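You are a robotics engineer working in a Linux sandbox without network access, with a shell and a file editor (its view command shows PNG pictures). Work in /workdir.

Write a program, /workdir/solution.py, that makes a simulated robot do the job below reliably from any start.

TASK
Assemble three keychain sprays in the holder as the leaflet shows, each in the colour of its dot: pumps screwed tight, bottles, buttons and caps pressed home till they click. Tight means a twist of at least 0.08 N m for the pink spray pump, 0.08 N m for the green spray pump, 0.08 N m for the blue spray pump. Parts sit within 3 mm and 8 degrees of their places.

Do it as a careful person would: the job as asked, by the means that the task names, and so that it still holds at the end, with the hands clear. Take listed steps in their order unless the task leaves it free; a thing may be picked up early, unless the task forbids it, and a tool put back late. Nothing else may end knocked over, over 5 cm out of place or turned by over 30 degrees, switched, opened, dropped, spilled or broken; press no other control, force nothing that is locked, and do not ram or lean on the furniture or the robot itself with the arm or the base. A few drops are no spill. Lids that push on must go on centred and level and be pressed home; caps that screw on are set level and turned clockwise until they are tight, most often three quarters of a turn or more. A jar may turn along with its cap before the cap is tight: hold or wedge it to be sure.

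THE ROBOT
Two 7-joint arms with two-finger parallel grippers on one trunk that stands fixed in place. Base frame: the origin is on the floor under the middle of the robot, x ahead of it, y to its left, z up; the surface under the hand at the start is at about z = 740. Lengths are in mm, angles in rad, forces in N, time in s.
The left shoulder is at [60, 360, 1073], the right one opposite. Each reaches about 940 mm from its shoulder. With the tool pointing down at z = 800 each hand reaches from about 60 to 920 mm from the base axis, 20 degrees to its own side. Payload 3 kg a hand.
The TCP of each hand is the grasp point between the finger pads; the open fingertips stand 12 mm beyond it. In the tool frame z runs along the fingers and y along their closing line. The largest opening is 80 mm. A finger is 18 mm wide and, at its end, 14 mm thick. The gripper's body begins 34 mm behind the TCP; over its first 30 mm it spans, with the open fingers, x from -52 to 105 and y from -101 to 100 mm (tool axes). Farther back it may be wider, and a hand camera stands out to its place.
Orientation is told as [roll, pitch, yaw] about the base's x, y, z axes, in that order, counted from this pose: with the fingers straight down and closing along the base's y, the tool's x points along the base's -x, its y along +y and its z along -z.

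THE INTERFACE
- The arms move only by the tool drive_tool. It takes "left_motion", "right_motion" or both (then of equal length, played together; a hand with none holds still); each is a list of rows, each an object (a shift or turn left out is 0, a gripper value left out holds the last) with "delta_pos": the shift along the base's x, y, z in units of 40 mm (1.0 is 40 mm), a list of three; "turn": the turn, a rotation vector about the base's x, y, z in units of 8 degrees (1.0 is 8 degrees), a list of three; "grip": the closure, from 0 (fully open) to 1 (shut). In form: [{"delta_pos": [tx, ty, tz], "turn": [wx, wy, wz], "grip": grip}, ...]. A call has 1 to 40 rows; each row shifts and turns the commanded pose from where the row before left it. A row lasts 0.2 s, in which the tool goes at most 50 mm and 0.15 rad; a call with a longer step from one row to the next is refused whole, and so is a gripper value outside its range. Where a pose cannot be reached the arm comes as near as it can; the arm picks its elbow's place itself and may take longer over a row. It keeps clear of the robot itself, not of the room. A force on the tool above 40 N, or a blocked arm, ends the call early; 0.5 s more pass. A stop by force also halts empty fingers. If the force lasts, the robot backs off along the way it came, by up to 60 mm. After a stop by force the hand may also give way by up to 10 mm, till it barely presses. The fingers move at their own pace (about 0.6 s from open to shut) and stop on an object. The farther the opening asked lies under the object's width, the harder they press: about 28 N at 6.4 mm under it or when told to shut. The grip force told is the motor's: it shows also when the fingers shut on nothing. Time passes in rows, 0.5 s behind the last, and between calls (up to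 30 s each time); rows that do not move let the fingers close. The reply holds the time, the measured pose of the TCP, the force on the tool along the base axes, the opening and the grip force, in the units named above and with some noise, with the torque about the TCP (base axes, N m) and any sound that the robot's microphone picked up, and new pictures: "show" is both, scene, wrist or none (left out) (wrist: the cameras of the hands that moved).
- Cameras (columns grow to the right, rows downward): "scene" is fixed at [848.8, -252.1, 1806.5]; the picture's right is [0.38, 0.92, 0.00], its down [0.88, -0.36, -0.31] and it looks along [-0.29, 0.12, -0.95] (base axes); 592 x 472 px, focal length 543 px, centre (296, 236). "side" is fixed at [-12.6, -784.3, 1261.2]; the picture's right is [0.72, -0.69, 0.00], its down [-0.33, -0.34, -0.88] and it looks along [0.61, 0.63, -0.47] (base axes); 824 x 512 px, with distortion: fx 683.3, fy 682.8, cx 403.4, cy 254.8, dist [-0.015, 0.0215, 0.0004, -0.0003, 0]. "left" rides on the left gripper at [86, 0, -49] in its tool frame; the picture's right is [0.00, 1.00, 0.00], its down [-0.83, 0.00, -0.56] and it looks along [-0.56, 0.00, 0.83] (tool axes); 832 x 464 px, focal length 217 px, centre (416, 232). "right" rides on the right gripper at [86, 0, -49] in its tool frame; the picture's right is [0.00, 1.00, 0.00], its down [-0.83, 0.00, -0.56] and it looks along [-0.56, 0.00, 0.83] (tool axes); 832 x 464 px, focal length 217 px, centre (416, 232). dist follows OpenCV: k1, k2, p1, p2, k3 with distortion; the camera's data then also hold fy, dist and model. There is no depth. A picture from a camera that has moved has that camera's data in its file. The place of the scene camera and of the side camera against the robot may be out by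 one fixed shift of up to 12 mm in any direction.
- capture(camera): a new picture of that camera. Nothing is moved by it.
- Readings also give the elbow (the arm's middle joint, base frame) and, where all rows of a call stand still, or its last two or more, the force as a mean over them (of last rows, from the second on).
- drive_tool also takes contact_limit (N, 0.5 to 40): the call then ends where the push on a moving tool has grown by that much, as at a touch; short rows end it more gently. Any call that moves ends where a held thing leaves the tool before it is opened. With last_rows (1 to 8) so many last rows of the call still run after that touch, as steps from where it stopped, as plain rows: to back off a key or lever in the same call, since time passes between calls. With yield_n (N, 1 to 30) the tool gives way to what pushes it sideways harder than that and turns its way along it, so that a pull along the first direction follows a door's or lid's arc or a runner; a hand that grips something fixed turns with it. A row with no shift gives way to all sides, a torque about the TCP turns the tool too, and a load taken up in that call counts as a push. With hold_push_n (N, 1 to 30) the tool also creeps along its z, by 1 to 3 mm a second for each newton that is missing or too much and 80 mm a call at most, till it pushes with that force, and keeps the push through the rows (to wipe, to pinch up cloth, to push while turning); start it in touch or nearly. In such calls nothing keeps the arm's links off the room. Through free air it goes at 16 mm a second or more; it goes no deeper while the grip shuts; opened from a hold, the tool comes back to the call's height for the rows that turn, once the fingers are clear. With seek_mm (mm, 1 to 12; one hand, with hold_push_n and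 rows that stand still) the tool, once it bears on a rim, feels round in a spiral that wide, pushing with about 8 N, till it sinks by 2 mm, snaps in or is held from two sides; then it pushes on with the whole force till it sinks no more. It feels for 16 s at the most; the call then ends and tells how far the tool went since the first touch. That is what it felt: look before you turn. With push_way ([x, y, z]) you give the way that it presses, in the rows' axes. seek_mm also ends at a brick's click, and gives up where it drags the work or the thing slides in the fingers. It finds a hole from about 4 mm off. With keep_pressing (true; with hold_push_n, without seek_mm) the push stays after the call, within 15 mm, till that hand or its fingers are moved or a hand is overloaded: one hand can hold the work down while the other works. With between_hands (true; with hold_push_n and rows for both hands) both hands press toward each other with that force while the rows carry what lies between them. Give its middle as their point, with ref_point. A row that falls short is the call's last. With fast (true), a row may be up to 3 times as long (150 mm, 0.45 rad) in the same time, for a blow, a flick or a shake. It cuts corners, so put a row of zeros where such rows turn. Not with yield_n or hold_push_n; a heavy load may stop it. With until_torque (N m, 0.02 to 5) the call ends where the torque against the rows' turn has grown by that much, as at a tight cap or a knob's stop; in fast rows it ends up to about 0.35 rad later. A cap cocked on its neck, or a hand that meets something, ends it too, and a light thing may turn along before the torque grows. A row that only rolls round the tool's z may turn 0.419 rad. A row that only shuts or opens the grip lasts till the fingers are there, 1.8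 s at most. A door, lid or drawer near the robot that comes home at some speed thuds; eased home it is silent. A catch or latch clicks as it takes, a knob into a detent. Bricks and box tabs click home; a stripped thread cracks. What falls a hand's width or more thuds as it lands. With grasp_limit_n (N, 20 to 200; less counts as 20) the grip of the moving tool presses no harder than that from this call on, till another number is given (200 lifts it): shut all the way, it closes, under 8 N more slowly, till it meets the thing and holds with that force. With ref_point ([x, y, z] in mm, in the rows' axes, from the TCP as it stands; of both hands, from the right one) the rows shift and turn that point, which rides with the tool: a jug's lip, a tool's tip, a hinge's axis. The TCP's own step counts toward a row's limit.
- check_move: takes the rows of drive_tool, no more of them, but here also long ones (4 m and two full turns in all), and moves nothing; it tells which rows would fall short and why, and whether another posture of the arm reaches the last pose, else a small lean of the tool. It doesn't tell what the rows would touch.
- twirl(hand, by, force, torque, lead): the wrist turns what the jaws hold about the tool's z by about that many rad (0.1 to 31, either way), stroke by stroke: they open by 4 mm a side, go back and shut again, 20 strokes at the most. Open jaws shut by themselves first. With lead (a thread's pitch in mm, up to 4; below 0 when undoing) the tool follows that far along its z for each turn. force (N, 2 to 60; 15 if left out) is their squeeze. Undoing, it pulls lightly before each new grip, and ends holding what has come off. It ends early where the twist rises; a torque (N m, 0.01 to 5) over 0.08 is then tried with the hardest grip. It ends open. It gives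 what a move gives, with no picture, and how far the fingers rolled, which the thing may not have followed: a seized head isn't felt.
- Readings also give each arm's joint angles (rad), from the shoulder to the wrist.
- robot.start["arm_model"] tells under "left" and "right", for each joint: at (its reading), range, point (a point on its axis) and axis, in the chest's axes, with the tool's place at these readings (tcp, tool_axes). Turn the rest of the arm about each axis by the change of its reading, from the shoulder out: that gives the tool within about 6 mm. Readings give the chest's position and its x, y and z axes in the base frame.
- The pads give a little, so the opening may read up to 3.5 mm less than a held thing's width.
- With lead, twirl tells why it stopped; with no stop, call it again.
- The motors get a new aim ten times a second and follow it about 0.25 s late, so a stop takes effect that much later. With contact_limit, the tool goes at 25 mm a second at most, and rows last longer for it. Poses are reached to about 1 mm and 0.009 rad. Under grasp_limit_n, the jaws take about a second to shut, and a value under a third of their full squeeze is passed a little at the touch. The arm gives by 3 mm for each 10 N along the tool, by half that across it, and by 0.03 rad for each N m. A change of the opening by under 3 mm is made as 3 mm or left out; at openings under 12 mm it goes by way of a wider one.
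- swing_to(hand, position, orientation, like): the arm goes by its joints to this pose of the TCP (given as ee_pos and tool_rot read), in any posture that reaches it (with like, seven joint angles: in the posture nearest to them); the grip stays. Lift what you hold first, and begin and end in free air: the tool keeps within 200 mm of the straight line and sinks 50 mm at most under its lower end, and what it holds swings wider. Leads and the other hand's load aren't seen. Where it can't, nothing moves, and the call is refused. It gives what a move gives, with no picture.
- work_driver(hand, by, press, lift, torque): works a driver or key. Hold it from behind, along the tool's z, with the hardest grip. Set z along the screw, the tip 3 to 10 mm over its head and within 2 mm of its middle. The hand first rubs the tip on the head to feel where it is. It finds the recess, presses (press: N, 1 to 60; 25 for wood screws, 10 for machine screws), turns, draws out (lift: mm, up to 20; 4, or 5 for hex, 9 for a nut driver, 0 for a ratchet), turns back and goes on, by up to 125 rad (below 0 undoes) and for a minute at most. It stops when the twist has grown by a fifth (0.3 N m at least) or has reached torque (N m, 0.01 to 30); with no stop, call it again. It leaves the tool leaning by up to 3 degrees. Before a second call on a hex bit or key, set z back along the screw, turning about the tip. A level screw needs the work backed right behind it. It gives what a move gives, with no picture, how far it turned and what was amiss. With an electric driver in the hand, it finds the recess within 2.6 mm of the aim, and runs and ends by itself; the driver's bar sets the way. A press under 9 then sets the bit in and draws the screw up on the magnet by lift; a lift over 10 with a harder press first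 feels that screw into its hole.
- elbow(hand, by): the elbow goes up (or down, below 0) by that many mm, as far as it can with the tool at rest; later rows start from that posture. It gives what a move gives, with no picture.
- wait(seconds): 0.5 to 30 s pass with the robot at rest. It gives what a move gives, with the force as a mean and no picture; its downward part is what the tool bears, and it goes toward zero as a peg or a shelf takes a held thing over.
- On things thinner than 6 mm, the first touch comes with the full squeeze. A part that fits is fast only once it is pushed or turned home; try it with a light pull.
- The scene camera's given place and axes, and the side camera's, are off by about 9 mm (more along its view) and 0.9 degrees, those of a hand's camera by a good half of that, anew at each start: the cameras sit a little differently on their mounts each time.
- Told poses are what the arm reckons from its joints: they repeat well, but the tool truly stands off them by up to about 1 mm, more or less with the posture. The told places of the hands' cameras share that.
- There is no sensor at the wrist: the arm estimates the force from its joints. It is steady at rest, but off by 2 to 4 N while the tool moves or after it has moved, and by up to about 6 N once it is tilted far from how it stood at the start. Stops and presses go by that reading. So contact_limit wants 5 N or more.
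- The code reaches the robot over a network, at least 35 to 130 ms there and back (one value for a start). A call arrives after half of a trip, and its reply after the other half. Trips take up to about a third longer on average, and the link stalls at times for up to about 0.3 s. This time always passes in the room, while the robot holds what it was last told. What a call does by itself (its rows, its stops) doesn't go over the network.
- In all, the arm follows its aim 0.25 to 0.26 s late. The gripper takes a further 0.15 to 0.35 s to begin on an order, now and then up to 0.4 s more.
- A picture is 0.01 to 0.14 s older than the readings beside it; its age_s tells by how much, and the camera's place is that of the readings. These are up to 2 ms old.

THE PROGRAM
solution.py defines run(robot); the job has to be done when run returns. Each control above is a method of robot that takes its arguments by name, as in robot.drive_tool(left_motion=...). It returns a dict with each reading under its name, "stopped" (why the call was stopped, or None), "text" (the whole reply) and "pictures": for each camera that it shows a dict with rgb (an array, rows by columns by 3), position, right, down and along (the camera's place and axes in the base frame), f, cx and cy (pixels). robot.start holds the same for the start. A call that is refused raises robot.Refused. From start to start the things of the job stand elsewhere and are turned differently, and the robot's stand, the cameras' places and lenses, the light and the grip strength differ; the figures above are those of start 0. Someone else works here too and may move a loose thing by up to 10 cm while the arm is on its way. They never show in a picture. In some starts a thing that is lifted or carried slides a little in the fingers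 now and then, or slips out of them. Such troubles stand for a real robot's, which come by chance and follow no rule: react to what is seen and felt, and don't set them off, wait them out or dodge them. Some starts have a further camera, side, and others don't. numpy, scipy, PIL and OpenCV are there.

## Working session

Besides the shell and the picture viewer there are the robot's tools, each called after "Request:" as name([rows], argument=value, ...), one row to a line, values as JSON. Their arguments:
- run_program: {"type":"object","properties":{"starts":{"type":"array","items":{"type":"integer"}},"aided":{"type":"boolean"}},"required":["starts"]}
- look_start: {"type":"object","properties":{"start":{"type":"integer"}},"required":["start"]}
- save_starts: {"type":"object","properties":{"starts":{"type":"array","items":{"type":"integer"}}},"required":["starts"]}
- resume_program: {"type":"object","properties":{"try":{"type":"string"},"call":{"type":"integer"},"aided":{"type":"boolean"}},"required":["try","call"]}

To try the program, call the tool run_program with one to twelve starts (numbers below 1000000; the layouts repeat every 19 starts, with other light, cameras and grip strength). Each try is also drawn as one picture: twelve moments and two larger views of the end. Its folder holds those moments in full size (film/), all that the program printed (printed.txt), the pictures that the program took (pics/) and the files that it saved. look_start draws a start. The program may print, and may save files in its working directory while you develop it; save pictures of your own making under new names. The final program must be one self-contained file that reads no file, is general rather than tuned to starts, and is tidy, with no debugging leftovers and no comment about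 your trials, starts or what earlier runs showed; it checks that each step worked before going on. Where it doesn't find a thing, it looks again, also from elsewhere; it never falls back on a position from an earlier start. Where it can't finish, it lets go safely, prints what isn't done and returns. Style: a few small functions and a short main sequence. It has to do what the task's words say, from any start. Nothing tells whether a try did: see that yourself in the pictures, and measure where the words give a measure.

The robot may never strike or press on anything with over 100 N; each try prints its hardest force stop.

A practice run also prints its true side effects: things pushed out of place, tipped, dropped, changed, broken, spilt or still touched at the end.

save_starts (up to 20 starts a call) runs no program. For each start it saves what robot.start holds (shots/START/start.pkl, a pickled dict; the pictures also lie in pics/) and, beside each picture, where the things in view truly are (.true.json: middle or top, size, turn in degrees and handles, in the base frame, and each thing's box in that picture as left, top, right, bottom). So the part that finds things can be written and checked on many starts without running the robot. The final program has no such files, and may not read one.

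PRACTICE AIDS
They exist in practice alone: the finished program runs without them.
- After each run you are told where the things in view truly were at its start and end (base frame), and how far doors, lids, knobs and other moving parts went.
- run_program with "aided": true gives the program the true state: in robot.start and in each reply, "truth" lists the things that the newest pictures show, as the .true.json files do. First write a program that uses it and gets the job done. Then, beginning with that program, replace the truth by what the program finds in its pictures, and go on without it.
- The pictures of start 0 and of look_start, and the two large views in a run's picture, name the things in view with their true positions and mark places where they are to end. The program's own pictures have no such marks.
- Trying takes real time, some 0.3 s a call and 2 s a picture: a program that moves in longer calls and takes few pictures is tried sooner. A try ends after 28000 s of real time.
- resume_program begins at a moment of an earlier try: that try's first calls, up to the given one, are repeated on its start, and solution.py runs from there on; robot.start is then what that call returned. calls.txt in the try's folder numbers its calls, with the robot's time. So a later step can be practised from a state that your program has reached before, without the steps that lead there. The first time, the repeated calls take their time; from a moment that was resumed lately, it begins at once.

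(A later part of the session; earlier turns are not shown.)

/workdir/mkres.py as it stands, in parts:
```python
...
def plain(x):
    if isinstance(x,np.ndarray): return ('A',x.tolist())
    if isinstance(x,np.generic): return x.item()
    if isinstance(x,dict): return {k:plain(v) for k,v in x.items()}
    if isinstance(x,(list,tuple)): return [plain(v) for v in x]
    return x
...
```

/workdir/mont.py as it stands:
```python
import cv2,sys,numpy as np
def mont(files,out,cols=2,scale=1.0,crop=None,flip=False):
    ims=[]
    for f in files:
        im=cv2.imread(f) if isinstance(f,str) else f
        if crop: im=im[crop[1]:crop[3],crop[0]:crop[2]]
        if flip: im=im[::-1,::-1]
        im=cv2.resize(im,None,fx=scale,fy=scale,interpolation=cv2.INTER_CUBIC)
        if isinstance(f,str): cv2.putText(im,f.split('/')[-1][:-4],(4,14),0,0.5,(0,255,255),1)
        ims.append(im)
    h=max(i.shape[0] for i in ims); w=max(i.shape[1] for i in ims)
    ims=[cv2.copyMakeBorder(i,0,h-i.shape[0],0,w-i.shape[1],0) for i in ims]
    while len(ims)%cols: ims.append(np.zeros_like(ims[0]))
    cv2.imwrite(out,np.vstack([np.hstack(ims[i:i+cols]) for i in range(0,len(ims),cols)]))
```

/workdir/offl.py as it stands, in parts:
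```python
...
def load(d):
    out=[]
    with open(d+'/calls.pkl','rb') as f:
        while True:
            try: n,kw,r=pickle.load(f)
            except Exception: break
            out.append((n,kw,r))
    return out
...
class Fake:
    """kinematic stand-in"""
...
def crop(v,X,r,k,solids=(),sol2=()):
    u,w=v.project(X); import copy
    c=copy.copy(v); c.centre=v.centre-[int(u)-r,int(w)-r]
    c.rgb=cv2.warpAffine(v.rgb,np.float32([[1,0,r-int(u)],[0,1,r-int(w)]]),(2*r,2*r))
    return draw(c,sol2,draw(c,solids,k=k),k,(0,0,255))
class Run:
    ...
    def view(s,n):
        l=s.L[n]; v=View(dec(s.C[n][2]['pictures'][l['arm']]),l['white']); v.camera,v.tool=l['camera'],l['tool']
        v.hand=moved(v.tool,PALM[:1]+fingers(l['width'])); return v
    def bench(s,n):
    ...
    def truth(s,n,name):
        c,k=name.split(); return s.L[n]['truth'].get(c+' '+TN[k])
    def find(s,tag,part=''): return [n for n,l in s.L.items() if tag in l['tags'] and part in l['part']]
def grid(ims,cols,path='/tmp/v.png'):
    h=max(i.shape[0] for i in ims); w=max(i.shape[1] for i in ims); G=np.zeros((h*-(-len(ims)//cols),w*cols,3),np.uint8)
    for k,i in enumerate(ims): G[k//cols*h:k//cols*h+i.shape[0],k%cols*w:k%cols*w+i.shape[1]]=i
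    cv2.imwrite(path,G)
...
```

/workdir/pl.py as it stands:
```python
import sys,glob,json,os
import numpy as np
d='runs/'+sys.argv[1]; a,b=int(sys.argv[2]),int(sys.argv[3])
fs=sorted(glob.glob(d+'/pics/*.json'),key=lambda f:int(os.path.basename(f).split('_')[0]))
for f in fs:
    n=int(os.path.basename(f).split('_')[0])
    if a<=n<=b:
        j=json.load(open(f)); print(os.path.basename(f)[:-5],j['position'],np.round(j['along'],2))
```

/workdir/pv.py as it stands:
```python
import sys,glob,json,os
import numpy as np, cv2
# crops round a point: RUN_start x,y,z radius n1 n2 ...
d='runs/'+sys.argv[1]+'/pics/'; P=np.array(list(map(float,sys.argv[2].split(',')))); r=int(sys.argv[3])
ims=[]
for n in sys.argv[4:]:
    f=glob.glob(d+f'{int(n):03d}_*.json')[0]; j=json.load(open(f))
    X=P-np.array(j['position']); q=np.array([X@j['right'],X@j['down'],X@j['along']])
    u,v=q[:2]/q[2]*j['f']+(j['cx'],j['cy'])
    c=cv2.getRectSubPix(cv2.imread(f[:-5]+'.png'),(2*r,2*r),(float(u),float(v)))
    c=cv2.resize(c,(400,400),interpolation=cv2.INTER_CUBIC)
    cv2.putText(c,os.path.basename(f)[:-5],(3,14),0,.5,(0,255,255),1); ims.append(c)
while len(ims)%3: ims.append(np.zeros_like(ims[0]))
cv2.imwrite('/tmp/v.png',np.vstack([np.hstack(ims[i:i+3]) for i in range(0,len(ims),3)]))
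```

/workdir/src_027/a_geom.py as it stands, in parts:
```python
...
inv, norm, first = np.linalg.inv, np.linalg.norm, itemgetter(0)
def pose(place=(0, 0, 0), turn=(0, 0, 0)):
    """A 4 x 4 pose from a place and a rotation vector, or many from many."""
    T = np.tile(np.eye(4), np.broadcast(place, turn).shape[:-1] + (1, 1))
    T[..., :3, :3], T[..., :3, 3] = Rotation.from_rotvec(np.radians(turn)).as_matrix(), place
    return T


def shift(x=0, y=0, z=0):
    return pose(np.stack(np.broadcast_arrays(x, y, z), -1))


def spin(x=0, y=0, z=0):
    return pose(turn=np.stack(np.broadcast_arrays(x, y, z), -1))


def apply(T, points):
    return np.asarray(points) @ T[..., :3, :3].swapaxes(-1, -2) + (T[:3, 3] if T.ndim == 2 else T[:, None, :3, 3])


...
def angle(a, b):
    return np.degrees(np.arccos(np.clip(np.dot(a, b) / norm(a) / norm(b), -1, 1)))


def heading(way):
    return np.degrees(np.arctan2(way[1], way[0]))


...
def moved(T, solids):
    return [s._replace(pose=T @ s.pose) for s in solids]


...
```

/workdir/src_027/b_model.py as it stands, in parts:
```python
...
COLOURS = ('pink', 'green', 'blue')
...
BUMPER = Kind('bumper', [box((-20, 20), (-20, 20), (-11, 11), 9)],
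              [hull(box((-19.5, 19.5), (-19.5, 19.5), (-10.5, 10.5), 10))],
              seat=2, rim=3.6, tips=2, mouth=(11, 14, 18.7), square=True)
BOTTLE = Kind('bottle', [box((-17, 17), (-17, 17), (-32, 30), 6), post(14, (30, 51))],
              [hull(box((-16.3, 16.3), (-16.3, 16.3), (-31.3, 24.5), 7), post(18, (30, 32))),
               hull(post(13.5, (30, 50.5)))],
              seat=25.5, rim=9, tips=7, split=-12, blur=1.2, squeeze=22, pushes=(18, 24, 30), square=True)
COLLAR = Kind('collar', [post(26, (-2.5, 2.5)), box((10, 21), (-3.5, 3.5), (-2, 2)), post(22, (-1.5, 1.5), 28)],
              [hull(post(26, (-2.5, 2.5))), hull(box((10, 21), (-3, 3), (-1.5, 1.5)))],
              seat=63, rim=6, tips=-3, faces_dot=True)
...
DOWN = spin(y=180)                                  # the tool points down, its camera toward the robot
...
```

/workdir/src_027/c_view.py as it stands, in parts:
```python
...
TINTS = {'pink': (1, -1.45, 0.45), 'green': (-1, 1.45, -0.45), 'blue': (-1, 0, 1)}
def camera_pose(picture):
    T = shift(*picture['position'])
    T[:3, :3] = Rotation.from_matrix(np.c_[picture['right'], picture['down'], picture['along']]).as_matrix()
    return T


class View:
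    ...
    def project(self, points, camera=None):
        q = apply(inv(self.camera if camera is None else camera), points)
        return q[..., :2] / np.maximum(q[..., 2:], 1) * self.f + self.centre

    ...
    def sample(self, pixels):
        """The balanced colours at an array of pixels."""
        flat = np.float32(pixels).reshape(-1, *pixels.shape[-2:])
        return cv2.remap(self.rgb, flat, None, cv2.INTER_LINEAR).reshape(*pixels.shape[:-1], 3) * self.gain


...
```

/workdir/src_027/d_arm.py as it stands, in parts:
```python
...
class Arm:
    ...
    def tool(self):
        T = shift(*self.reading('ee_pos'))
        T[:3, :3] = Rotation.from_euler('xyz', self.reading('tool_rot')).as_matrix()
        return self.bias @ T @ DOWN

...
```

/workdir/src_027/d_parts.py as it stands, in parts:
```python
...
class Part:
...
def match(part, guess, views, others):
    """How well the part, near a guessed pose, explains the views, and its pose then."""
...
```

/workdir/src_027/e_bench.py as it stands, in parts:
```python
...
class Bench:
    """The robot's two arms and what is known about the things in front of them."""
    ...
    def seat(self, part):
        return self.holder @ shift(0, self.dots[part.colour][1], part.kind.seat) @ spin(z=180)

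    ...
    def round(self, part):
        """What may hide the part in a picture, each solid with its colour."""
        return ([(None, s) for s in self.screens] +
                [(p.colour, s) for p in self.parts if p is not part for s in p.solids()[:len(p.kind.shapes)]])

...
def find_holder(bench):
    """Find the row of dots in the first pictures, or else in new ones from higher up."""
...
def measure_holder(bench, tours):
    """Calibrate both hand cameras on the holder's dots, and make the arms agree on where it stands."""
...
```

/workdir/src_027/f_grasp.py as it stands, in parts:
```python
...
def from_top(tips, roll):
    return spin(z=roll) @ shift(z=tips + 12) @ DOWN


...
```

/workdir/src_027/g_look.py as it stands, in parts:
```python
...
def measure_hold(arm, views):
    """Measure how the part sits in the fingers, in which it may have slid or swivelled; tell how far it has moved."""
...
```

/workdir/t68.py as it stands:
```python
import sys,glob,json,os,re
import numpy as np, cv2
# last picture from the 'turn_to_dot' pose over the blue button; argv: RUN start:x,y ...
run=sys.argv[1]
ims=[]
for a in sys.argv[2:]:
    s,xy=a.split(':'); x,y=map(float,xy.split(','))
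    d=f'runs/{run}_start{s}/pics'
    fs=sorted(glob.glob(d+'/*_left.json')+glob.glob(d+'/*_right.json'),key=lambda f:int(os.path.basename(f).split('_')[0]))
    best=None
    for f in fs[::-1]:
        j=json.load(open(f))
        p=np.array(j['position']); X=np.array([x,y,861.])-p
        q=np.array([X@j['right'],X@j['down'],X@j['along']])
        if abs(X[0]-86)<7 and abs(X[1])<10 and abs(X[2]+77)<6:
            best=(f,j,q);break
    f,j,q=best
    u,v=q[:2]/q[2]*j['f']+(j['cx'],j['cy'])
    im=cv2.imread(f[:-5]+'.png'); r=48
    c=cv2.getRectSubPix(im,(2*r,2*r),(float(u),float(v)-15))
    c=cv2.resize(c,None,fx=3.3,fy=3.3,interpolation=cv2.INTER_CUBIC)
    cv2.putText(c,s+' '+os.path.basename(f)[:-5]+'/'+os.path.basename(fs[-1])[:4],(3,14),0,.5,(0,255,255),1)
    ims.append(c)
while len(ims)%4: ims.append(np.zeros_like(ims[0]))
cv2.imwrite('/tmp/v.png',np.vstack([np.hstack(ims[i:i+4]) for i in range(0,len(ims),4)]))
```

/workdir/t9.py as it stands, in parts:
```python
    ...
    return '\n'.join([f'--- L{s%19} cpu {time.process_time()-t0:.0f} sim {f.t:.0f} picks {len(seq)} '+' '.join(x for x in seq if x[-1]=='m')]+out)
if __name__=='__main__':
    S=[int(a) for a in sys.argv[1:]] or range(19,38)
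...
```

View /tmp/v1.png

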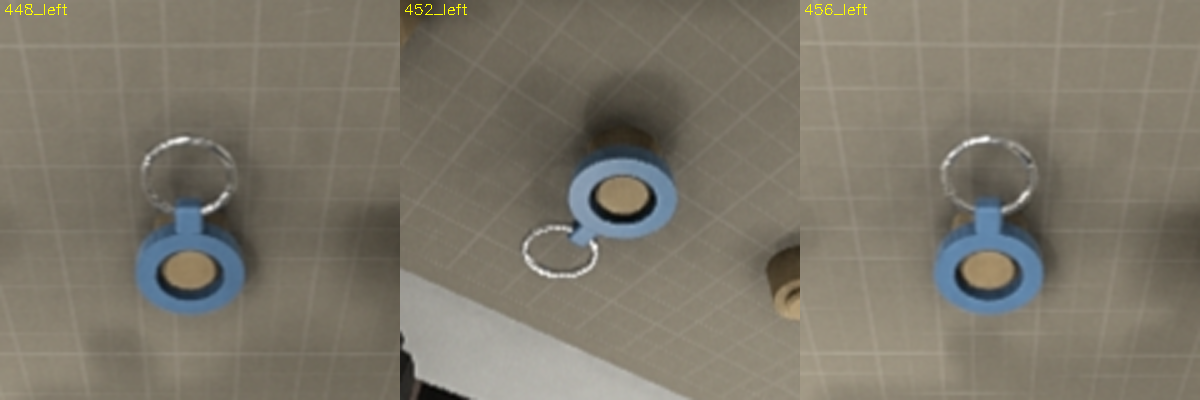

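View /tmp/v.png

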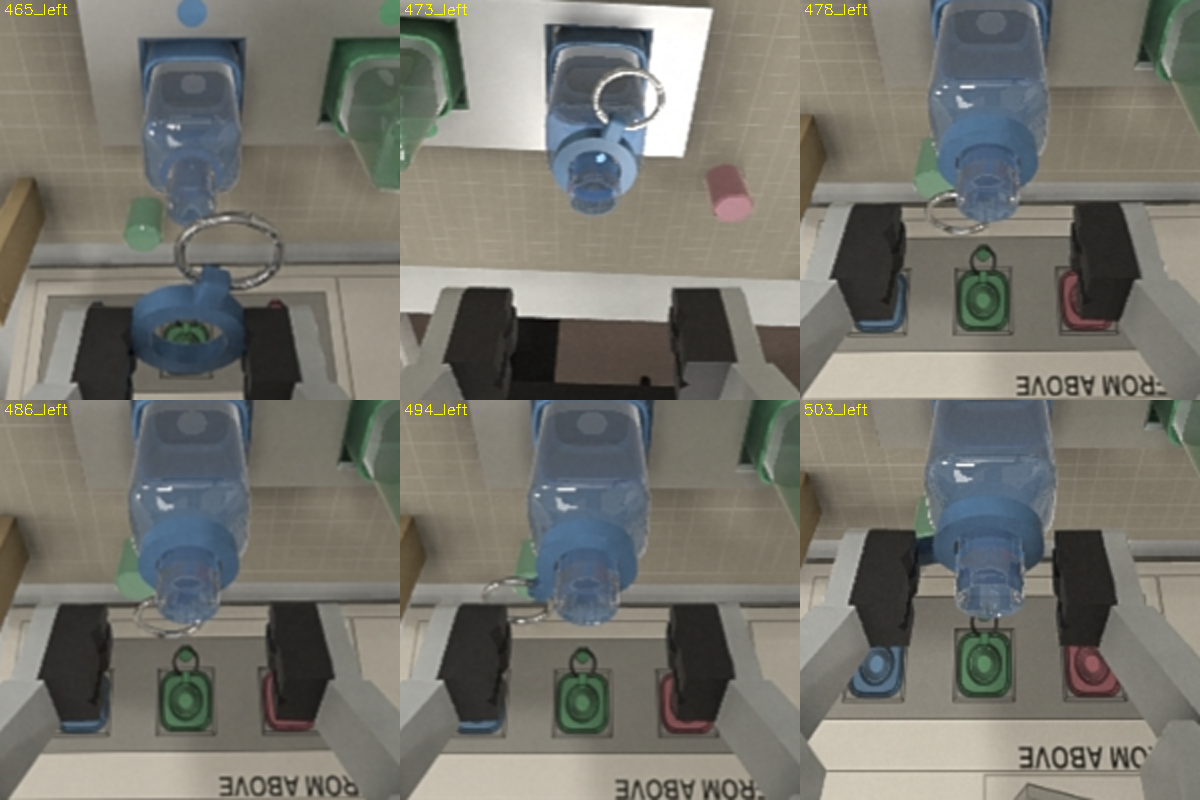

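```bash
cd /workdir && cat offl.py; cat t_full.py; cat dev_log.py; cat mkres.py; ls shots | tr '\n' ' '
```

```text
import pickle,glob,sys,time,numpy as np,cv2,json
from mont import mont
np.set_printoptions(precision=2,suppress=True,linewidth=200)
SRC=''.join(open(f).read() for f in sorted(glob.glob('/workdir/src/*.py')))
open('/tmp/core.py','w').write(SRC)
exec(compile(SRC,'/tmp/core.py','exec'))
def load(d):
    out=[]
    with open(d+'/calls.pkl','rb') as f:
        while True:
            try: n,kw,r=pickle.load(f)
            except Exception: break
            out.append((n,kw,r))
    return out
def dec(p): return {**p,'rgb':cv2.imdecode(p['rgb'],1)} if p['rgb'].ndim<3 else p
class Fake:
    """kinematic stand-in"""
    class Refused(Exception): pass
    def __init__(s,start): s.start=start; s.st={**start,'text':''}; s.t=0; s.log=[]
    def swing_to(s,hand,position,orientation,like):
        dq=np.abs(np.array(like)-s.st[hand+'_joint angles']).max(); s.t+=dq/.65+.7
        s.log.append((hand,np.round(position),np.round(like,2),round(dq,2),s.st[('left' if hand=='right' else 'right')+'_joint angles']))
        s.st.update({hand+'_ee_pos':position,hand+'_tool_rot':orientation,hand+'_joint angles':like,'stopped':None}); return dict(s.st)
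    def capture(s,camera): return {'pictures':s.start['pictures']}
def truth_of(C):
    T={}
    for n,kw,r in C:
        for t in r.get('truth',[]): T[t['name']]=t
    return T
def survey_of(d):
    """bench with holder, and uncalibrated views per arm"""
    C=load(d); st=dict(C[0][2]); st['pictures']={k:dec(p) for k,p in st['pictures'].items()}
    f=Fake(st); b=Bench(f); find_holder(b); V={'left':[],'right':[]}
    for n,kw,r in C:
        if n=='capture':
            f.capture=lambda camera,r=r:{'pictures':{camera:dec(r['pictures'][camera])}}
            a=b.arms[kw['camera']=='right']; V[a.name].append(a.look())
            if len(V['right'])==6: break
    T=truth_of(C[:28]); H=np.array(T['blue key ring collar']['centre'])+[98,-275,5]
    return b,V,T,H
TN={'bumper':'bottle bumper','bottle':'mini bottle','collar':'key ring collar','pump':'spray pump','button':'spray button','cap':'dust cap'}
TC={'bumper':[0,0,0],'bottle':[0,0,9.5],'collar':[12.5,0,0],'pump':[0,0,-25],'button':[0,0,0],'cap':[0,0,0]}
def calibrated(d):
    b,V,T,H=survey_of(d)
    measure_holder(b,[V['left'],V['right']])
    return b,V['left']+V['right'],T,H
def report(p,T):
    if p.pose is None: return f'{p} MISSING'
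    t=T.get(p.colour+' '+TN[p.kind.name]); c=apply(p.pose,TC[p.kind.name]); tilt=angle(p.pose[:3,2],(0,0,1))
    e=c-t['centre'] if t else c
    return f'{str(p):13s} sh {getattr(p,"share",0):.2f} riv {getattr(p,"rival",0):.2f} flip {getattr(p,"flip",0):.2f} err {e.round(1)} tilt {tilt:.0f}/{t["tilt"] if t else "?"}'
def draw(v,solids,im=None,k=1,col=(0,255,255)):
    if im is None: im=cv2.resize(v.rgb[...,::-1],None,fx=k,fy=k,interpolation=cv2.INTER_CUBIC)
    for s in solids:
        X=corners(s)
        if apply(inv(v.camera),X)[:,2].min()<5: continue
        h=cv2.convexHull(np.float32((v.project(X)+.5)*k-.5)); cv2.polylines(im,[np.int32(np.clip(h,-9000,9000)*16)],True,col,1,cv2.LINE_AA,4)
    return im
def crop(v,X,r,k,solids=(),sol2=()):
    u,w=v.project(X); import copy
    c=copy.copy(v); c.centre=v.centre-[int(u)-r,int(w)-r]
    c.rgb=cv2.warpAffine(v.rgb,np.float32([[1,0,r-int(u)],[0,1,r-int(w)]]),(2*r,2*r))
    return draw(c,sol2,draw(c,solids,k=k),k,(0,0,255))
class Run:
    def __init__(s,d):
        s.d=d=d if d.startswith('runs') else 'runs/'+d; s.C=load(d); s.L={}
        with open(d+'/looks.pkl','rb') as f:
            while True:
                try: l=pickle.load(f)
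                except Exception: break
                s.L[l['n']]=l
    def view(s,n):
        l=s.L[n]; v=View(dec(s.C[n][2]['pictures'][l['arm']]),l['white']); v.camera,v.tool=l['camera'],l['tool']
        v.hand=moved(v.tool,PALM[:1]+fingers(l['width'])); return v
    def bench(s,n):
        l=s.L[n]; st=dict(s.C[0][2]); st['pictures']={k:dec(p) for k,p in st['pictures'].items()}
        for c in s.C[:n]: st.update({k:v for k,v in c[2].items() if k!='pictures'})
        b=Bench(Fake(dict(s.C[0][2],pictures=st['pictures']))); b.readings.update(st); b.robot.st.update(st); b.set_origin(l.get('origin',l['holder'])); b.set_holder(l['holder']); b.dots=l['dots']; b.P={str(p):p for p in b.parts}
        for p in b.parts: p.pose,p.fitted=l['poses'][str(p)]
        for a in b.arms:
            m=[x for x in s.L.values() if x['arm']==a.name and x['white'] is not None]
            if m: a.fix,a.bias,a.white=m[0]['fix'],m[0]['bias'],m[0]['white']
            a.part=b.P.get(l['holds'][a.name][0]); a.hold=l['holds'][a.name][1]
        return b
    def truth(s,n,name):
        c,k=name.split(); return s.L[n]['truth'].get(c+' '+TN[k])
    def find(s,tag,part=''): return [n for n,l in s.L.items() if tag in l['tags'] and part in l['part']]
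def grid(ims,cols,path='/tmp/v.png'):
    h=max(i.shape[0] for i in ims); w=max(i.shape[1] for i in ims); G=np.zeros((h*-(-len(ims)//cols),w*cols,3),np.uint8)
    for k,i in enumerate(ims): G[k//cols*h:k//cols*h+i.shape[0],k%cols*w:k%cols*w+i.shape[1]]=i
    cv2.imwrite(path,G)
def outl(v,part,r,k,labels=False):
    X=part.pose[:3,3]; im=crop(v,X,r,k); u,w=np.int_(v.project(X)); o=np.array([u-r,w-r])
    if labels:
        lab=cv2.warpAffine(np.uint8(v.labels==COLOURS.index(part.colour)),np.float32([[1,0,-o[0]],[0,1,-o[1]]]),(2*r,2*r))
        cs,_=cv2.findContours(cv2.resize(lab,None,fx=k,fy=k,interpolation=cv2.INTER_NEAREST),cv2.RETR_LIST,cv2.CHAIN_APPROX_NONE); cv2.drawContours(im,cs,-1,(255,255,255),1)
    _,px,_=outline(v,[apply(part.pose,sh) for sh in part.kind.shapes])
    for p in px: cv2.circle(im,tuple(np.int_((p-o+.5)*k-.5)),1,(0,255,255),-1)
    return im
import sys as _sys
_run = run
_TN={'bumper':'bottle bumper','bottle':'mini bottle','collar':'key ring collar','pump':'spray pump','button':'spray button','cap':'dust cap'}
_TC={'bumper':[0,0,0],'bottle':[0,0,9.5],'collar':[12.5,0,0],'pump':[0,0,-25],'button':[0,0,0],'cap':[0,0,0]}
_G={'truth':{}}
def _ev(*a):
    print(f"{_G['r'].n:4d} {_G['r'].t:6.0f}", *a, file=_G['ev'], flush=True)
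def _f(v,n=1): return '['+' '.join(f'{x:.{n}f}' for x in np.ravel(v))+']'
def _err(p,T):
    t=_G['truth'].get(p.colour+' '+_TN[p.kind.name])
    if t is None or T is None: return ''
    s=f"err {_f(apply(T,_TC[p.kind.name])-t['centre'])} tilt {angle(T[:3,2],(0,0,1)):.0f}/{t.get('tilt')}"
    if p.kind.faces_dot: s+=f" yaw {np.degrees(np.arctan2(T[1,0],T[0,0])):.0f}/{t.get('yaw')}"
    return s
_put=Logged.put
def _put2(s,name,kw,r):
    for t in r.get('truth',[]): _G['truth'][t['name']]=t
    _put(s,name,kw,r)
    if name!='start' and 'text' in r:
        for l in r['text'].split('\n'):
            if 'heard' in l: _ev('      ',l)
        if r.get('stopped'): _ev('      stopped:',r['stopped'][:70])
Logged.put=_put2
_look=Arm.look
def _look2(arm):
    v=_look(arm); f=_sys._getframe(1); tags=[]; part=None
    while f and len(tags)<8:
        tags.append(f.f_code.co_name)
        if part is None and isinstance(f.f_locals.get('part'),Part): part=f.f_locals['part']
        f=f.f_back
    b=arm.bench
    _pickle.dump(dict(n=_G['r'].n,tags=tags,arm=arm.name,camera=v.camera,tool=v.tool,width=arm.width,white=arm.white,part=str(part),
        holds={a.name:(str(a.part),a.hold,a.tool,a.width) for a in b.arms},poses={str(p):(p.pose,p.fitted) for p in b.parts},holder=b.holder,origin=b.origin,dots=b.dots,
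        fix=arm.fix,bias=arm.bias,truth=dict(_G['truth'])),_G['lk']); _G['lk'].flush()
    return v
Arm.look=_look2
def _wrap(name,after):
    fn=globals()[name]
    def w(*a,**k):
        c=_time.process_time()
        r=fn(*a,**k)
        s=after(r,*a,**k)
        if s is not None: _ev(name,s,f'cpu {_time.process_time()-c:.1f}' if _time.process_time()-c>3 else '')
        return r
    w.__dict__=fn.__dict__
    globals()[name]=w
_wrap('survey',lambda r,b:'\n'+'\n'.join(f'         {p} {_f(p.pose[:3,3],0) if p.pose is not None else None} {_err(p,p.pose)}' for p in b.parts if not p.fitted))
_wrap('inspect',lambda r,arm,p:f'{p} {arm.name} {_err(p,p.pose)}')
_wrap('orient',lambda r,arm,p,v:f'{p} {r} views {len(v)} {_err(p,p.pose)}' if p.kind in (BUTTON,CAP,BUMPER) else None)
_wrap('take',lambda r,arm,p,g,v:f'{p} {arm.name} {g.use} cost {g.cost:.1f} w {arm.width:.1f}')
_mh=measure_hold
def measure_hold(arm,v):
    _G['h0']=arm.hold; return _mh(arm,v)
_wrap('measure_hold',lambda r,arm,v:f'{arm.part} {arm.name} slide {r:.1f} d(tool) {_f((inv(_G["h0"])@arm.hold)[:3,3])} {_f(turn_between(np.eye(4),inv(_G["h0"])@arm.hold))} {_err(arm.part,arm.tool@inv(arm.hold))}')
_wrap('hand_over',lambda r,g:f'{r.part} to {r.name} w {r.width:.1f}')
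_wrap('set_down',lambda r,arm:f'{arm.name}')
_wrap('lower',lambda r,arm,g,*a:f'{arm.part} over {r:.1f} F {_f(arm.reading("contact_force"))}')
_wrap('feel_in',lambda r,arm,g,rise:f'{r} {_f((arm.tool-g)[:3,3])}')
_wrap('press',lambda r,arm,c,p:f'{r} F {_f(arm.reading("contact_force"))} z {arm.tool[2,3]:.1f}' if p else None)
_wrap('press_with_fingertips',lambda r,arm,p:f'{r}')
_wrap('screw_tight',lambda r,arm,p:f'{r} z {arm.tool[2,3]-p.pose[2,3]-8:.1f}')
_wrap('bearing',lambda r,arm,p:f'{p} {r:.1f} {_err(p,p.pose)}')
_wrap('fit_part',lambda r,arm:'DONE '+' '.join(f'{p} {_err(p,p.pose)}' for p in arm.bench.parts if p.fitted and not getattr(p,'_told',0) and not setattr(p,'_told',1)))
_init=Trouble.__init__
def _init2(s,*a):
    _init(s,*a); _ev('TROUBLE',*a)
Trouble.__init__=_init2
def run(robot):
    _G.update(r=Logged(robot),ev=open('events.txt','w'),lk=open('looks.pkl','wb'))
    try: _run(_G['r'])
    except Exception:
        _ev(_tb.format_exc()); print(_tb.format_exc()[-600:])
    print('calls',_G['r'].n,'t',_G['r'].t)
_wrap('clings',lambda r,arm,p:f'{p} {r}')

# ---------------------------------------------------------------- development harness
import pickle as _pickle, time as _time, traceback as _tb
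class Logged:
    def __init__(s, robot):
        s._r = robot; s.start = robot.start; s.Refused = robot.Refused; s.n = 0; s.t = 0
        s.f = open('calls.pkl', 'wb'); s.put('start', {}, robot.start)
    def put(s, name, kw, r):
        r = dict(r)
        if 'pictures' in r:
            r['pictures'] = {k: {**p, 'rgb': cv2.imencode('.png', np.asarray(p['rgb']), [cv2.IMWRITE_PNG_COMPRESSION, 1])[1]} for k, p in r['pictures'].items() if k != 'side'}
        _pickle.dump((name, kw, r), s.f); s.f.flush()
    def __getattr__(s, name):
        def call(**kw):
            s.n += 1
            if s.t > 2600: raise RuntimeError('dev time limit')
            try: r = getattr(s._r, name)(**kw)
            except s.Refused as e:
                s.put(name, kw, {'refused': str(e)}); raise
            s.put(name, kw, r); s.t = r.get('time_s', s.t)
            return r
        return call
"""mkres.py RUN n code : solution.py that resumes after Logged call n with the bench of the last look <= n; prints the call number to give"""
from offl import *
import base64
R=Run(sys.argv[1]); n=int(sys.argv[2]); m=max(k for k in R.L if k<=n); l=R.L[m]
st={k:v for k,v in R.C[0][2].items() if k not in('truth','text')}
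st['pictures']={k:{a:b for a,b in p.items() if a!='rgb'} for k,p in st['pictures'].items()}
last={}
for c in R.C[:n+1]: last.update({k:v for k,v in c[2].items() if k not in('pictures','truth','refused')})
arms={a:[(x['fix'],x['bias'],x['white']) for x in R.L.values() if x['arm']==a and x['white'] is not None][0] for a in('left','right')}
def plain(x):
    if isinstance(x,np.ndarray): return ('A',x.tolist())
    if isinstance(x,np.generic): return x.item()
    if isinstance(x,dict): return {k:plain(v) for k,v in x.items()}
    if isinstance(x,(list,tuple)): return [plain(v) for v in x]
    return x
S=plain(dict(st=st,last=last,arms=arms,l={k:l[k] for k in('holds','poses','holder','origin','dots')}))
open('solution.py','w').write(SRC+open('dev_log.py').read()+open('t_full.py').read()+f'''
def _un(x):
    if isinstance(x,tuple): return np.array(x[1])
    if isinstance(x,dict): return {{k:_un(v) for k,v in x.items()}}
    if isinstance(x,list): return [_un(v) for v in x]
    return x
_S=_un({S!r})
_Bench=Bench; _job=_run
def _run(robot):
    global Bench
    robot.start=_S['st']; bench=b=_Bench(robot); b.readings.update(_S['last']); l=_S['l']
    b.set_origin(l['origin']); b.set_holder(l['holder']); b.dots=l['dots']; P={{str(p):p for p in b.parts}}; b.surveys=1
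    for p in b.parts: p.pose,p.fitted=l['poses'][str(p)]; p.fast=p.fitted; b.clicks+=bool(p.fitted and p.kind.pushes)
    for a in b.arms:
        a.fix,a.bias,a.white=_S['arms'][a.name]; a.part=P.get(l['holds'][a.name][0]); a.hold=l['holds'][a.name][1]; a.held_width=a.width
    L,R=b.arms; Bench=lambda robot:b; job=lambda:_job(robot)
'''+''.join('    '+x+'\n' for x in sys.argv[3].split('\n')))
print('call',n-sum('refused' in c[2] for c in R.C[:n+1]),'look',m,l['tags'][:3],l['part'],l['arm'])
0 1 10 11 12 13 14 15 16 17 18 2 3 4 5 6 7 8 9 
```

Request:
save_starts(starts=[189,194,188])

```text
shots/189: start.pkl, pics/000_scene.true.json, pics/000_right.true.json, pics/000_left.true.json, pics/000_side.true.json
shots/194: start.pkl, pics/000_scene.true.json, pics/000_right.true.json, pics/000_left.true.json, pics/000_side.true.json
shots/188: start.pkl, pics/000_scene.true.json, pics/000_right.true.json, pics/000_left.true.json, pics/000_side.true.json
```

```bash
cd /workdir
cat > plain.py <<'EOF'
from offl import *
import os
class Plain:
    """offline bench for a run without the logger (needs save_starts)"""
    def __init__(s,run):
        s.d='runs/'+run+'/pics/'; st=pickle.load(open(f'shots/{run.split("start")[1]}/start.pkl','rb'))
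        s.f=Fake(st); s.b=b=Bench(s.f); find_holder(b)
        s.ns=sorted(int(os.path.basename(f).split('_')[0]) for f in glob.glob(s.d+'*.json') if not os.path.basename(f).startswith('000'))
        V={'left':[],'right':[]}
        for n in s.ns:
            a,v=s.look(n,80)
            if a.name=='left' and V['right']: break
            V[a.name].append(v)
            if len(V['right'])==6: break
        measure_holder(b,[V['left'],V['right']]); s.first=V['left']+V['right']; b.P={str(p):p for p in b.parts}
    def look(s,n,width=80):
        f=glob.glob(s.d+f'{n:03d}_*.json')[0]; p=json.load(open(f)); p['rgb']=cv2.imread(f[:-5]+'.png')[...,::-1]
        a=s.b.arms['right' in f]; s.f.capture=lambda camera:{'pictures':{camera:p}}
        T=camera_pose(p)@inv(a.mount)
        s.b.readings.update({a.name+'_ee_pos':T[:3,3],a.name+'_tool_rot':Rotation.from_matrix((T@DOWN)[:3,:3]).as_euler('xyz'),a.name+'_grip_width':width})
        return a,a.look()
    def fitted(s,kinds):
        for p in s.b.parts:
            if p.kind in kinds: p.pose,p.fitted=s.b.seat(p),True
EOF
cat > t69.py <<'EOF'
from plain import *
P=Plain('028_start189'); b=P.b; P.fitted((BUMPER,BOTTLE,COLLAR)); p=b.P['blue collar']; p.pose=None; p.fitted=False
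print(b.holder[:3,3])
a,v=P.look(465,24.8); a.part=p; a.hold=from_top(-3,180)
s=measure_hold(a,[v]); T=a.tool@inv(a.hold); print(s,T[:3,3],heading(T[:3,0]),angle(T[:3,2],(0,0,1)))
grid([crop(v,T[:3,3],90,4,moved(T,COLLAR.solids),moved(a.tool@inv(from_top(-3,180)),COLLAR.solids))],1)
EOF
export OMP_NUM_THREADS=1 OPENBLAS_NUM_THREADS=1; python t69.py
```

```text
[641.23 -44.24 766.68]
14.526315254384794 [ 641.73 -124.33  879.7 ] 160.46880269329392 5.451711521607006
```

View /tmp/v.png

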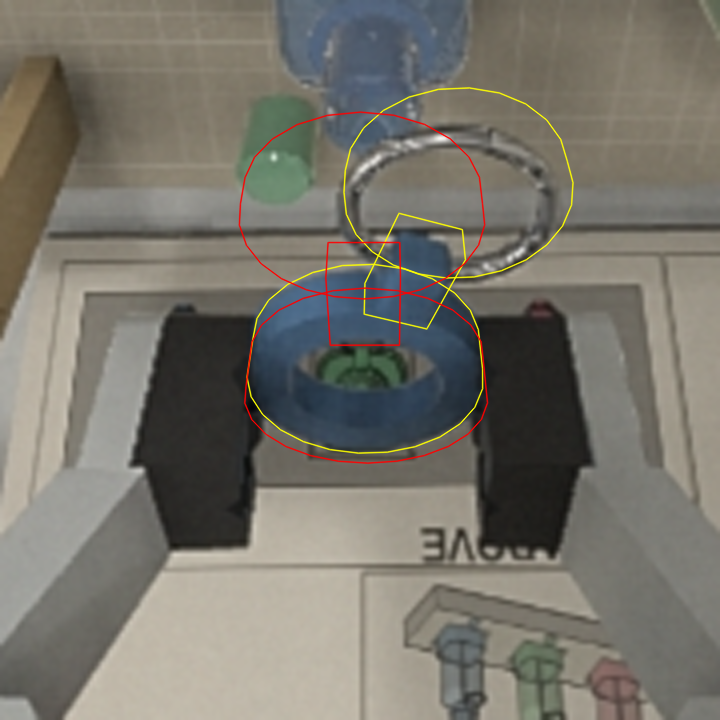

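```bash
cd /workdir && cat > t69.py <<'EOF'
from plain import *
P=Plain('028_start189'); b=P.b; P.fitted((BUMPER,BOTTLE,COLLAR)); p=b.P['blue collar']; p.pose=None; p.fitted=False
for z in (-5,-4,-3,-2,-1,0):
  for x in (-1,0,1):
    a,v=P.look(465,24.8); a.part=p; a.hold=from_top(z,180)@shift(x)
    s=measure_hold(a,[v]); T=a.tool@inv(a.hold); print(z,x,round(s,1),T[:3,3],round(heading(T[:3,0])),round(angle(T[:3,2],(0,0,1))))
EOF
export OMP_NUM_THREADS=1 OPENBLAS_NUM_THREADS=1; python t69.py
```

```text
-5 -1 3.5 [ 638.54 -124.37  881.82] 177 0
-5 0 4.1 [ 639.24 -124.35  881.36] 177 1
-5 1 4.7 [ 639.94 -124.36  880.93] 177 1
-4 -1 2.8 [ 639.76 -124.19  883.34] 180 0
-4 0 14.6 [ 641.24 -124.32  879.99] 161 5
-4 1 14.8 [ 641.83 -124.32  879.64] 160 5
-3 -1 11.9 [ 639.36 -124.51  881.36] 162 0
-3 0 14.5 [ 641.73 -124.33  879.7 ] 160 5
-3 1 3.5 [ 640.65 -124.38  880.5 ] 177 1
-2 -1 12.0 [ 639.75 -124.51  881.13] 162 1
-2 0 12.1 [ 640.42 -124.53  880.72] 162 1
-2 1 12.2 [ 641.14 -124.52  880.28] 162 1
-1 -1 78.0 [ 640.03 -124.29  880.8 ] -10 1
-1 0 77.7 [ 640.68 -124.34  880.42] -9 1
-1 1 12.2 [ 641.53 -124.56  880.06] 161 2
0 -1 75.0 [ 640.43 -124.47  880.65] -36 1
0 0 76.8 [ 641.09 -124.37  880.19] -23 2
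0 1 77.7 [ 641.75 -124.37  879.75] -11 2
```

```bash
cd /workdir && cat > t70.py <<'EOF'
from plain import *
def ring_scores(part, view, turns):
    rim = spin(z=np.arange(-140, 141, 10))[:, :3, 0]
    def colours(points):
        return view.sample(view.project(apply(part.pose @ spin(z=turns), points)))
    rings = []
    for sag in range(-4, 5):
        inner, wire, outer = [np.log(colours(rim * radius + (28, 0, sag)).min(-1) + 8) for radius in (8, 10, 12)]
        rings.append(np.clip(np.minimum(wire - inner, wire - outer) / 0.25, -0.3, 1).mean(1))
    strips = np.array([colours([(x, y, 2) for x in (14, 16, 18)]).mean(1) @ TINTS[part.colour] for y in (-4.5, -1.5, 1.5, 4.5)])
    tab = (strips[1:3].min(0) - strips[[0, 3]].mean(0)) / max(strips.max(), 1)
    return np.max(rings, axis=0), tab
turns=np.arange(-180,180)
if __name__=='__main__':
    P=Plain('028_start189'); b=P.b; P.fitted((BUMPER,BOTTLE,COLLAR)); p=b.P['blue collar']
    for n in (473,478,486,494,503):
        a,v=P.look(n,38); r,t=ring_scores(p,v,turns); s=r+.7*t; i=s.argmax(); near=np.abs(turns)<=80
        print(n,turns[i],round(s[i],2),round(r[i],2),'near',turns[near][s[near].argmax()],round(s[near].max(),2))
    rows=[]
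    for d in sorted(glob.glob('runs/02[456]_*')):
        R=Run(d)
        for n in R.find('bearing','collar'):
            l=R.L[n]; v=R.view(n); p=Part(COLLAR,l['part'].split()[0],l['poses'][l['part']][0]); tr=R.truth(n,l['part'])
            r,t=ring_scores(p,v,turns); s=r+.7*t; i=s.argmax(); near=np.abs(turns)<=80
            true=(tr['yaw']-heading(p.pose[:3,0])+180)%360-180
            pump=l['poses'][l['part'].replace('collar','pump')][0]; pump=pump is not None and pump[2,3]>800
            rows.append((turns[i],true,s[near].max(),s[~near].max(),pump,r[i]))
            if abs(turns[i]-true)>4 or s[near].max()<0.55 or s[near].max()-s[~near].max()<.15: print(d,n,l['part'],np.round(rows[-1],2))
    rows=np.array(rows); print(len(rows))
    for k in (0,1):
        x=rows[rows[:,4]==k]; print(k,len(x),'near',np.quantile(x[:,2],[0,.05,.5]),'far',np.quantile(x[:,3],[.5,.95,1]),'true',np.quantile(np.abs(x[:,1]),[.5,.9,.99,1]))
EOF
export OMP_NUM_THREADS=1 OPENBLAS_NUM_THREADS=1; time python t70.py
```

```text
473 161 0.52 0.43 near 5 0.11
478 166 0.17 0.07 near -6 0.12
486 165 0.23 0.13 near 34 0.15
494 128 0.35 -0.01 near 36 0.14
503 162 0.19 0.07 near -10 0.12
runs/024_start114 396 pink collar [-2.   -1.57  0.51  0.14  0.    0.45]
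runs/024_start114 455 blue collar [-11.   -13.6    0.43   0.1    0.     0.34]
runs/024_start114 463 blue collar [-4.   -1.6   0.55  0.13  0.    0.42]
runs/024_start114 471 blue collar [1.   1.4  0.5  0.09 0.   0.32]
runs/024_start114 525 pink collar [2.   1.35 0.4  0.09 1.   0.36]
runs/024_start114 579 green collar [-2.    0.39  0.44  0.13  1.    0.38]
runs/024_start114 635 blue collar [4.   2.41 0.51 0.1  1.   0.36]
runs/024_start115 388 pink collar [ 0.   -0.23  0.46  0.09  0.    0.4 ]
runs/024_start115 447 blue collar [3.   0.68 0.48 0.02 0.   0.35]
runs/024_start115 502 pink collar [1.   0.75 0.55 0.14 1.   0.5 ]
runs/024_start118 420 pink collar [-1.    0.17  0.48  0.07  0.    0.41]
runs/024_start118 449 green collar [0.   0.12 0.49 0.04 0.   0.39]
runs/024_start118 533 pink collar [0.   0.08 0.49 0.15 1.   0.48]
runs/024_start118 585 green collar [1.   3.09 0.54 0.19 1.   0.48]
runs/024_start118 637 blue collar [2.   0.03 0.48 0.17 1.   0.41]
runs/024_start119 460 pink collar [2.   1.05 0.48 0.11 1.   0.41]
runs/024_start119 510 green collar [1.   2.04 0.53 0.2  1.   0.5 ]
runs/024_start119 563 blue collar [1.   0.05 0.53 0.14 1.   0.46]
runs/024_start120 358 pink collar [-1.   -0.89  0.51  0.05  0.    0.37]
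runs/024_start120 439 green collar [4.   0.06 0.55 0.08 0.   0.41]
runs/024_start120 598 green collar [-1.    0.05  0.41  0.28  1.    0.32]
runs/024_start121 324 pink collar [1.   0.09 0.49 0.07 0.   0.43]
runs/024_start121 353 green collar [0.   1.05 0.46 0.04 0.   0.43]
runs/024_start121 383 blue collar [0.   0.01 0.53 0.03 0.   0.41]
runs/024_start121 436 pink collar [1.   3.03 0.47 0.14 1.   0.44]
runs/024_start124 609 pink collar [ 0.   -0.08  0.45  0.11  0.    0.4 ]
runs/024_start124 676 blue collar [ 3.   -0.1   0.52  0.09  0.    0.36]
runs/024_start124 732 pink collar [-2.   -2.06  0.5   0.21  1.    0.46]
runs/024_start124 842 blue collar [0.   0.95 0.5  0.24 1.   0.46]
runs/024_start129 390 pink collar [ 0.   -1.02  0.55  0.2   0.    0.49]
runs/024_start129 419 green collar [ 1.   -0.98  0.53  0.1   0.    0.44]
runs/024_start129 449 blue collar [ 1.   -0.95  0.49  0.1   0.    0.4 ]
runs/024_start129 503 pink collar [1.   0.06 0.51 0.12 1.   0.48]
runs/024_start129 558 green collar [-1.    0.05  0.53  0.15  1.    0.5 ]
runs/024_start130 510 pink collar [1.   0.41 0.47 0.18 1.   0.4 ]
runs/024_start130 601 blue collar [1.   1.4  0.51 0.3  1.   0.41]
runs/024_start131 544 pink collar [-2.   -0.55  0.43  0.19  0.    0.37]
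runs/024_start131 603 blue collar [-3.   -0.47  0.54  0.09  0.    0.37]
runs/024_start131 660 pink collar [2.   1.53 0.5  0.2  1.   0.42]
runs/024_start131 711 green collar [3.   1.47 0.45 0.18 1.   0.43]
runs/024_start131 763 blue collar [1.   0.52 0.47 0.21 1.   0.36]
runs/024_start132 476 pink collar [4.   2.04 0.48 0.11 1.   0.33]
runs/024_start150 530 pink collar [-1.   -0.61  0.49  0.19  1.    0.45]
runs/024_start150 580 green collar [-3.    0.44  0.54  0.19  1.    0.51]
runs/025_start135 423 green collar [ 0.   -0.36  0.5   0.07  0.    0.39]
runs/025_start135 508 pink collar [0.   0.56 0.53 0.14 1.   0.51]
runs/025_start135 561 green collar [-3.   -0.44  0.49  0.22  1.    0.43]
runs/025_start135 614 blue collar [1.   1.59 0.51 0.23 1.   0.44]
runs/025_start137 505 pink collar [ 0.   -0.1   0.54  0.21  1.    0.47]
runs/025_start137 557 green collar [2.   0.9  0.48 0.16 1.   0.41]
runs/025_start137 633 blue collar [1.   0.98 0.49 0.18 1.   0.44]
runs/025_start138 309 pink collar [-1.    0.13  0.47  0.15  0.    0.41]
runs/025_start138 377 blue collar [-19.   -19.95   0.47   0.09   0.     0.33]
runs/025_start138 498 green collar [0.   0.07 0.48 0.18 1.   0.41]
runs/025_start139 513 pink collar [ 0.   -1.13  0.52  0.09  1.    0.41]
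runs/025_start139 572 green collar [2.   0.85 0.55 0.15 1.   0.44]
runs/025_start139 628 blue collar [ 1.   -0.1   0.45  0.2   1.    0.31]
runs/025_start140 456 pink collar [ 1.   -0.14  0.47  0.06  0.    0.41]
runs/025_start140 485 green collar [ 4.   -0.17  0.49  0.07  0.    0.37]
runs/025_start140 493 green collar [-2.   -3.17  0.5   0.09  0.    0.41]
runs/025_start140 523 blue collar [ 1.   -0.23  0.49  0.04  0.    0.39]
runs/025_start140 645 green collar [2.   1.83 0.51 0.18 1.   0.45]
runs/025_start141 339 pink collar [ 0.   -1.34  0.48  0.04  0.    0.37]
runs/025_start141 453 pink collar [-1.    0.72  0.48  0.15  1.    0.41]
runs/025_start141 553 green collar [3.   1.72 0.44 0.17 1.   0.4 ]
runs/025_start141 605 blue collar [2.   1.7  0.49 0.24 1.   0.48]
runs/025_start148 381 pink collar [0.   0.12 0.53 0.06 0.   0.41]
runs/025_start148 410 green collar [1.   0.13 0.55 0.07 0.   0.45]
runs/025_start148 494 pink collar [0.   2.13 0.5  0.15 1.   0.44]
runs/025_start149 597 green collar [2.   4.3  0.47 0.21 1.   0.43]
runs/025_start150 462 green collar [-1.   -1.01  0.54  0.04  0.    0.4 ]
runs/025_start150 549 pink collar [-1.   -1.01  0.51  0.2   1.    0.44]
runs/025_start150 599 green collar [2.   2.99 0.49 0.29 1.   0.44]
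runs/026_start142 379 green collar [3.   2.15 0.5  0.15 0.   0.37]
runs/026_start142 463 pink collar [-1.    2.12  0.41  0.17  1.    0.37]
runs/026_start142 517 green collar [0.   3.13 0.49 0.16 1.   0.41]
runs/026_start142 570 blue collar [0.   2.14 0.51 0.18 1.   0.47]
runs/026_start144 356 pink collar [-2.   -0.11  0.51  0.11  0.    0.35]
runs/026_start144 385 green collar [-1.   -0.1   0.51  0.08  0.    0.37]
runs/026_start144 414 blue collar [-2.   -1.07  0.51  0.06  0.    0.37]
runs/026_start144 472 pink collar [1.   2.95 0.52 0.15 1.   0.45]
runs/026_start144 526 green collar [ 2.   -0.02  0.52  0.3   1.    0.47]
runs/026_start144 580 blue collar [4.   2.   0.42 0.21 1.   0.4 ]
runs/026_start144 588 blue collar [-2.   -1.    0.41  0.25  1.    0.33]
runs/026_start145 411 pink collar [-1.    0.95  0.53  0.07  0.    0.42]
runs/026_start145 440 green collar [ 1.   -0.12  0.51  0.    0.    0.43]
runs/026_start145 527 pink collar [-1.    1.82  0.54  0.11  1.    0.47]
runs/026_start145 634 blue collar [2.   1.75 0.43 0.14 1.   0.33]
runs/026_start145 711 green collar [ 0.   -0.34  0.5   0.23  1.    0.45]
runs/026_start146 351 pink collar [1.   0.77 0.54 0.04 0.   0.43]
runs/026_start146 464 pink collar [-2.   -0.31  0.45  0.14  1.    0.41]
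runs/026_start146 515 green collar [ 0.   -0.26  0.45  0.16  1.    0.43]
runs/026_start147 400 green collar [2.   1.23 0.43 0.1  0.   0.38]
runs/026_start147 430 blue collar [0.   0.17 0.54 0.07 0.   0.46]
runs/026_start147 498 pink collar [1.   1.25 0.48 0.15 1.   0.47]
runs/026_start147 553 green collar [1.   2.25 0.37 0.14 1.   0.37]
runs/026_start147 606 blue collar [-2.    1.19  0.44  0.1   1.    0.37]
runs/026_start151 535 pink collar [2.   0.87 0.49 0.18 1.   0.42]
runs/026_start151 587 green collar [1.   0.85 0.52 0.16 1.   0.46]
runs/026_start152 406 pink collar [-2.    0.14  0.51  0.12  0.    0.42]
runs/026_start152 626 blue collar [ 0.   -0.86  0.48  0.21  1.    0.4 ]
runs/026_start156 517 blue collar [ 4.   -0.    0.55  0.05  0.    0.37]
runs/026_start156 632 green collar [0.   2.04 0.49 0.19 1.   0.42]
runs/026_start156 709 blue collar [-4.   -4.08  0.45  0.28  1.    0.4 ]
runs/026_start167 450 blue collar [2.   0.03 0.53 0.04 0.   0.42]
runs/026_start167 504 pink collar [-4.   -2.93  0.44  0.15  1.    0.45]
runs/026_start167 512 pink collar [-1.    1.07  0.43  0.14  1.    0.41]
runs/026_start168 594 pink collar [3.   2.19 0.49 0.16 1.   0.44]
runs/026_start169 406 pink collar [1.   2.74 0.41 0.08 0.   0.36]
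runs/026_start169 435 green collar [-2.   -0.28  0.48  0.03  0.    0.35]
runs/026_start169 465 blue collar [-1.    0.7   0.53  0.01  0.    0.36]
runs/026_start169 522 pink collar [2.   1.72 0.43 0.09 1.   0.38]
runs/026_start169 572 green collar [-1.   -0.26  0.49  0.24  1.    0.44]
runs/026_start169 629 blue collar [-2.    0.74  0.51  0.14  1.    0.38]
234
0 120 near [0.41 0.46 0.57] far [0.07 0.16 0.2 ] true [ 0.61  2.08 18.74 25.74]
1 114 near [0.37 0.42 0.52] far [0.18 0.26 0.34] true [1.06 2.96 4.04 4.3 ]
real	0m25.920s
user	0m22.819s
sys	0m2.711s
```

```bash
cd /workdir && cat > t71.py <<'EOF'
from plain import *
def tours(P,lo):
    out=[];cur=[]
    for n in P.ns:
        if n<lo: continue
        f=glob.glob(P.d+f'{n:03d}_*.json')[0]; z=json.load(open(f))['position'][2]
        if z>1005:
            if cur and 'left' in f and 'right' in cur[-1][1]: out.append(cur);cur=[]
            cur.append((n,f))
    return [[n for n,_ in t] for t in out+[cur]]
P=Plain('028_start189'); b=P.b; P.fitted((BUMPER,BOTTLE,COLLAR)); p=b.P['blue collar']; p.pose=None; p.fitted=False
for t in tours(P,505)[:6]:
    V=[P.look(n)[1] for n in t]
    sh,T=match(p,b.seat(p),V,b.round(p)); print('on',len(t),round(sh,2),(T-b.seat(p))[:3,3],round(heading(T[:3,0])))
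for d in sorted(glob.glob('runs/02[456]_*')):
    R=Run(d); ns=R.find('survey'); groups=[]
    for n in ns:
        if groups and n-groups[-1][-1]<14: groups[-1].append(n)
        else: groups.append([n])
    for g in groups[1:]:
        b=R.bench(g[0]); V=[R.view(n) for n in g]
        for c in COLOURS:
            p=next((p for p in b.parts if p.colour==c and not p.fitted),None)
            if p and p.kind is COLLAR:
                for q in b.parts: q.pose=q.pose if q.fitted else None
                sh,T=match(p,b.seat(p),V,b.round(p)); print(d,g[0],p,round(sh,2),(T-b.seat(p))[:3,3],np.round(R.truth(g[0],str(p))['centre']))
EOF
export OMP_NUM_THREADS=1 OPENBLAS_NUM_THREADS=1; time python t71.py
```

```text
on 12 0.43 [ 0.    2.04 -2.09] -76
on 12 0.38 [-0.1   0.68 -1.36] -70
on 12 0.47 [-0.18  1.88 -1.9 ] -76
on 12 0.3 [ 0.12 -0.25 -1.15] 155
on 12 0.46 [ 0.3   1.93 -1.86] -76
on 12 0.26 [ 2.35 -4.09 -6.38] 102
runs/024_start120 382 green collar 0.04 [-1.67  2.14 -1.36] [544. 165. 762.]
runs/024_start120 382 blue collar 0.1 [ -1.62  -1.29 -11.75] [543. 231. 762.]
runs/025_start140 350 pink collar 0.0 [ 9.25  0.09 -7.84] [493. 301. 762.]
runs/025_start140 350 green collar 0.0 [ 2.18 -1.27 -6.92] [493. 161. 762.]
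real	0m31.519s
user	0m28.234s
sys	0m2.929s
```

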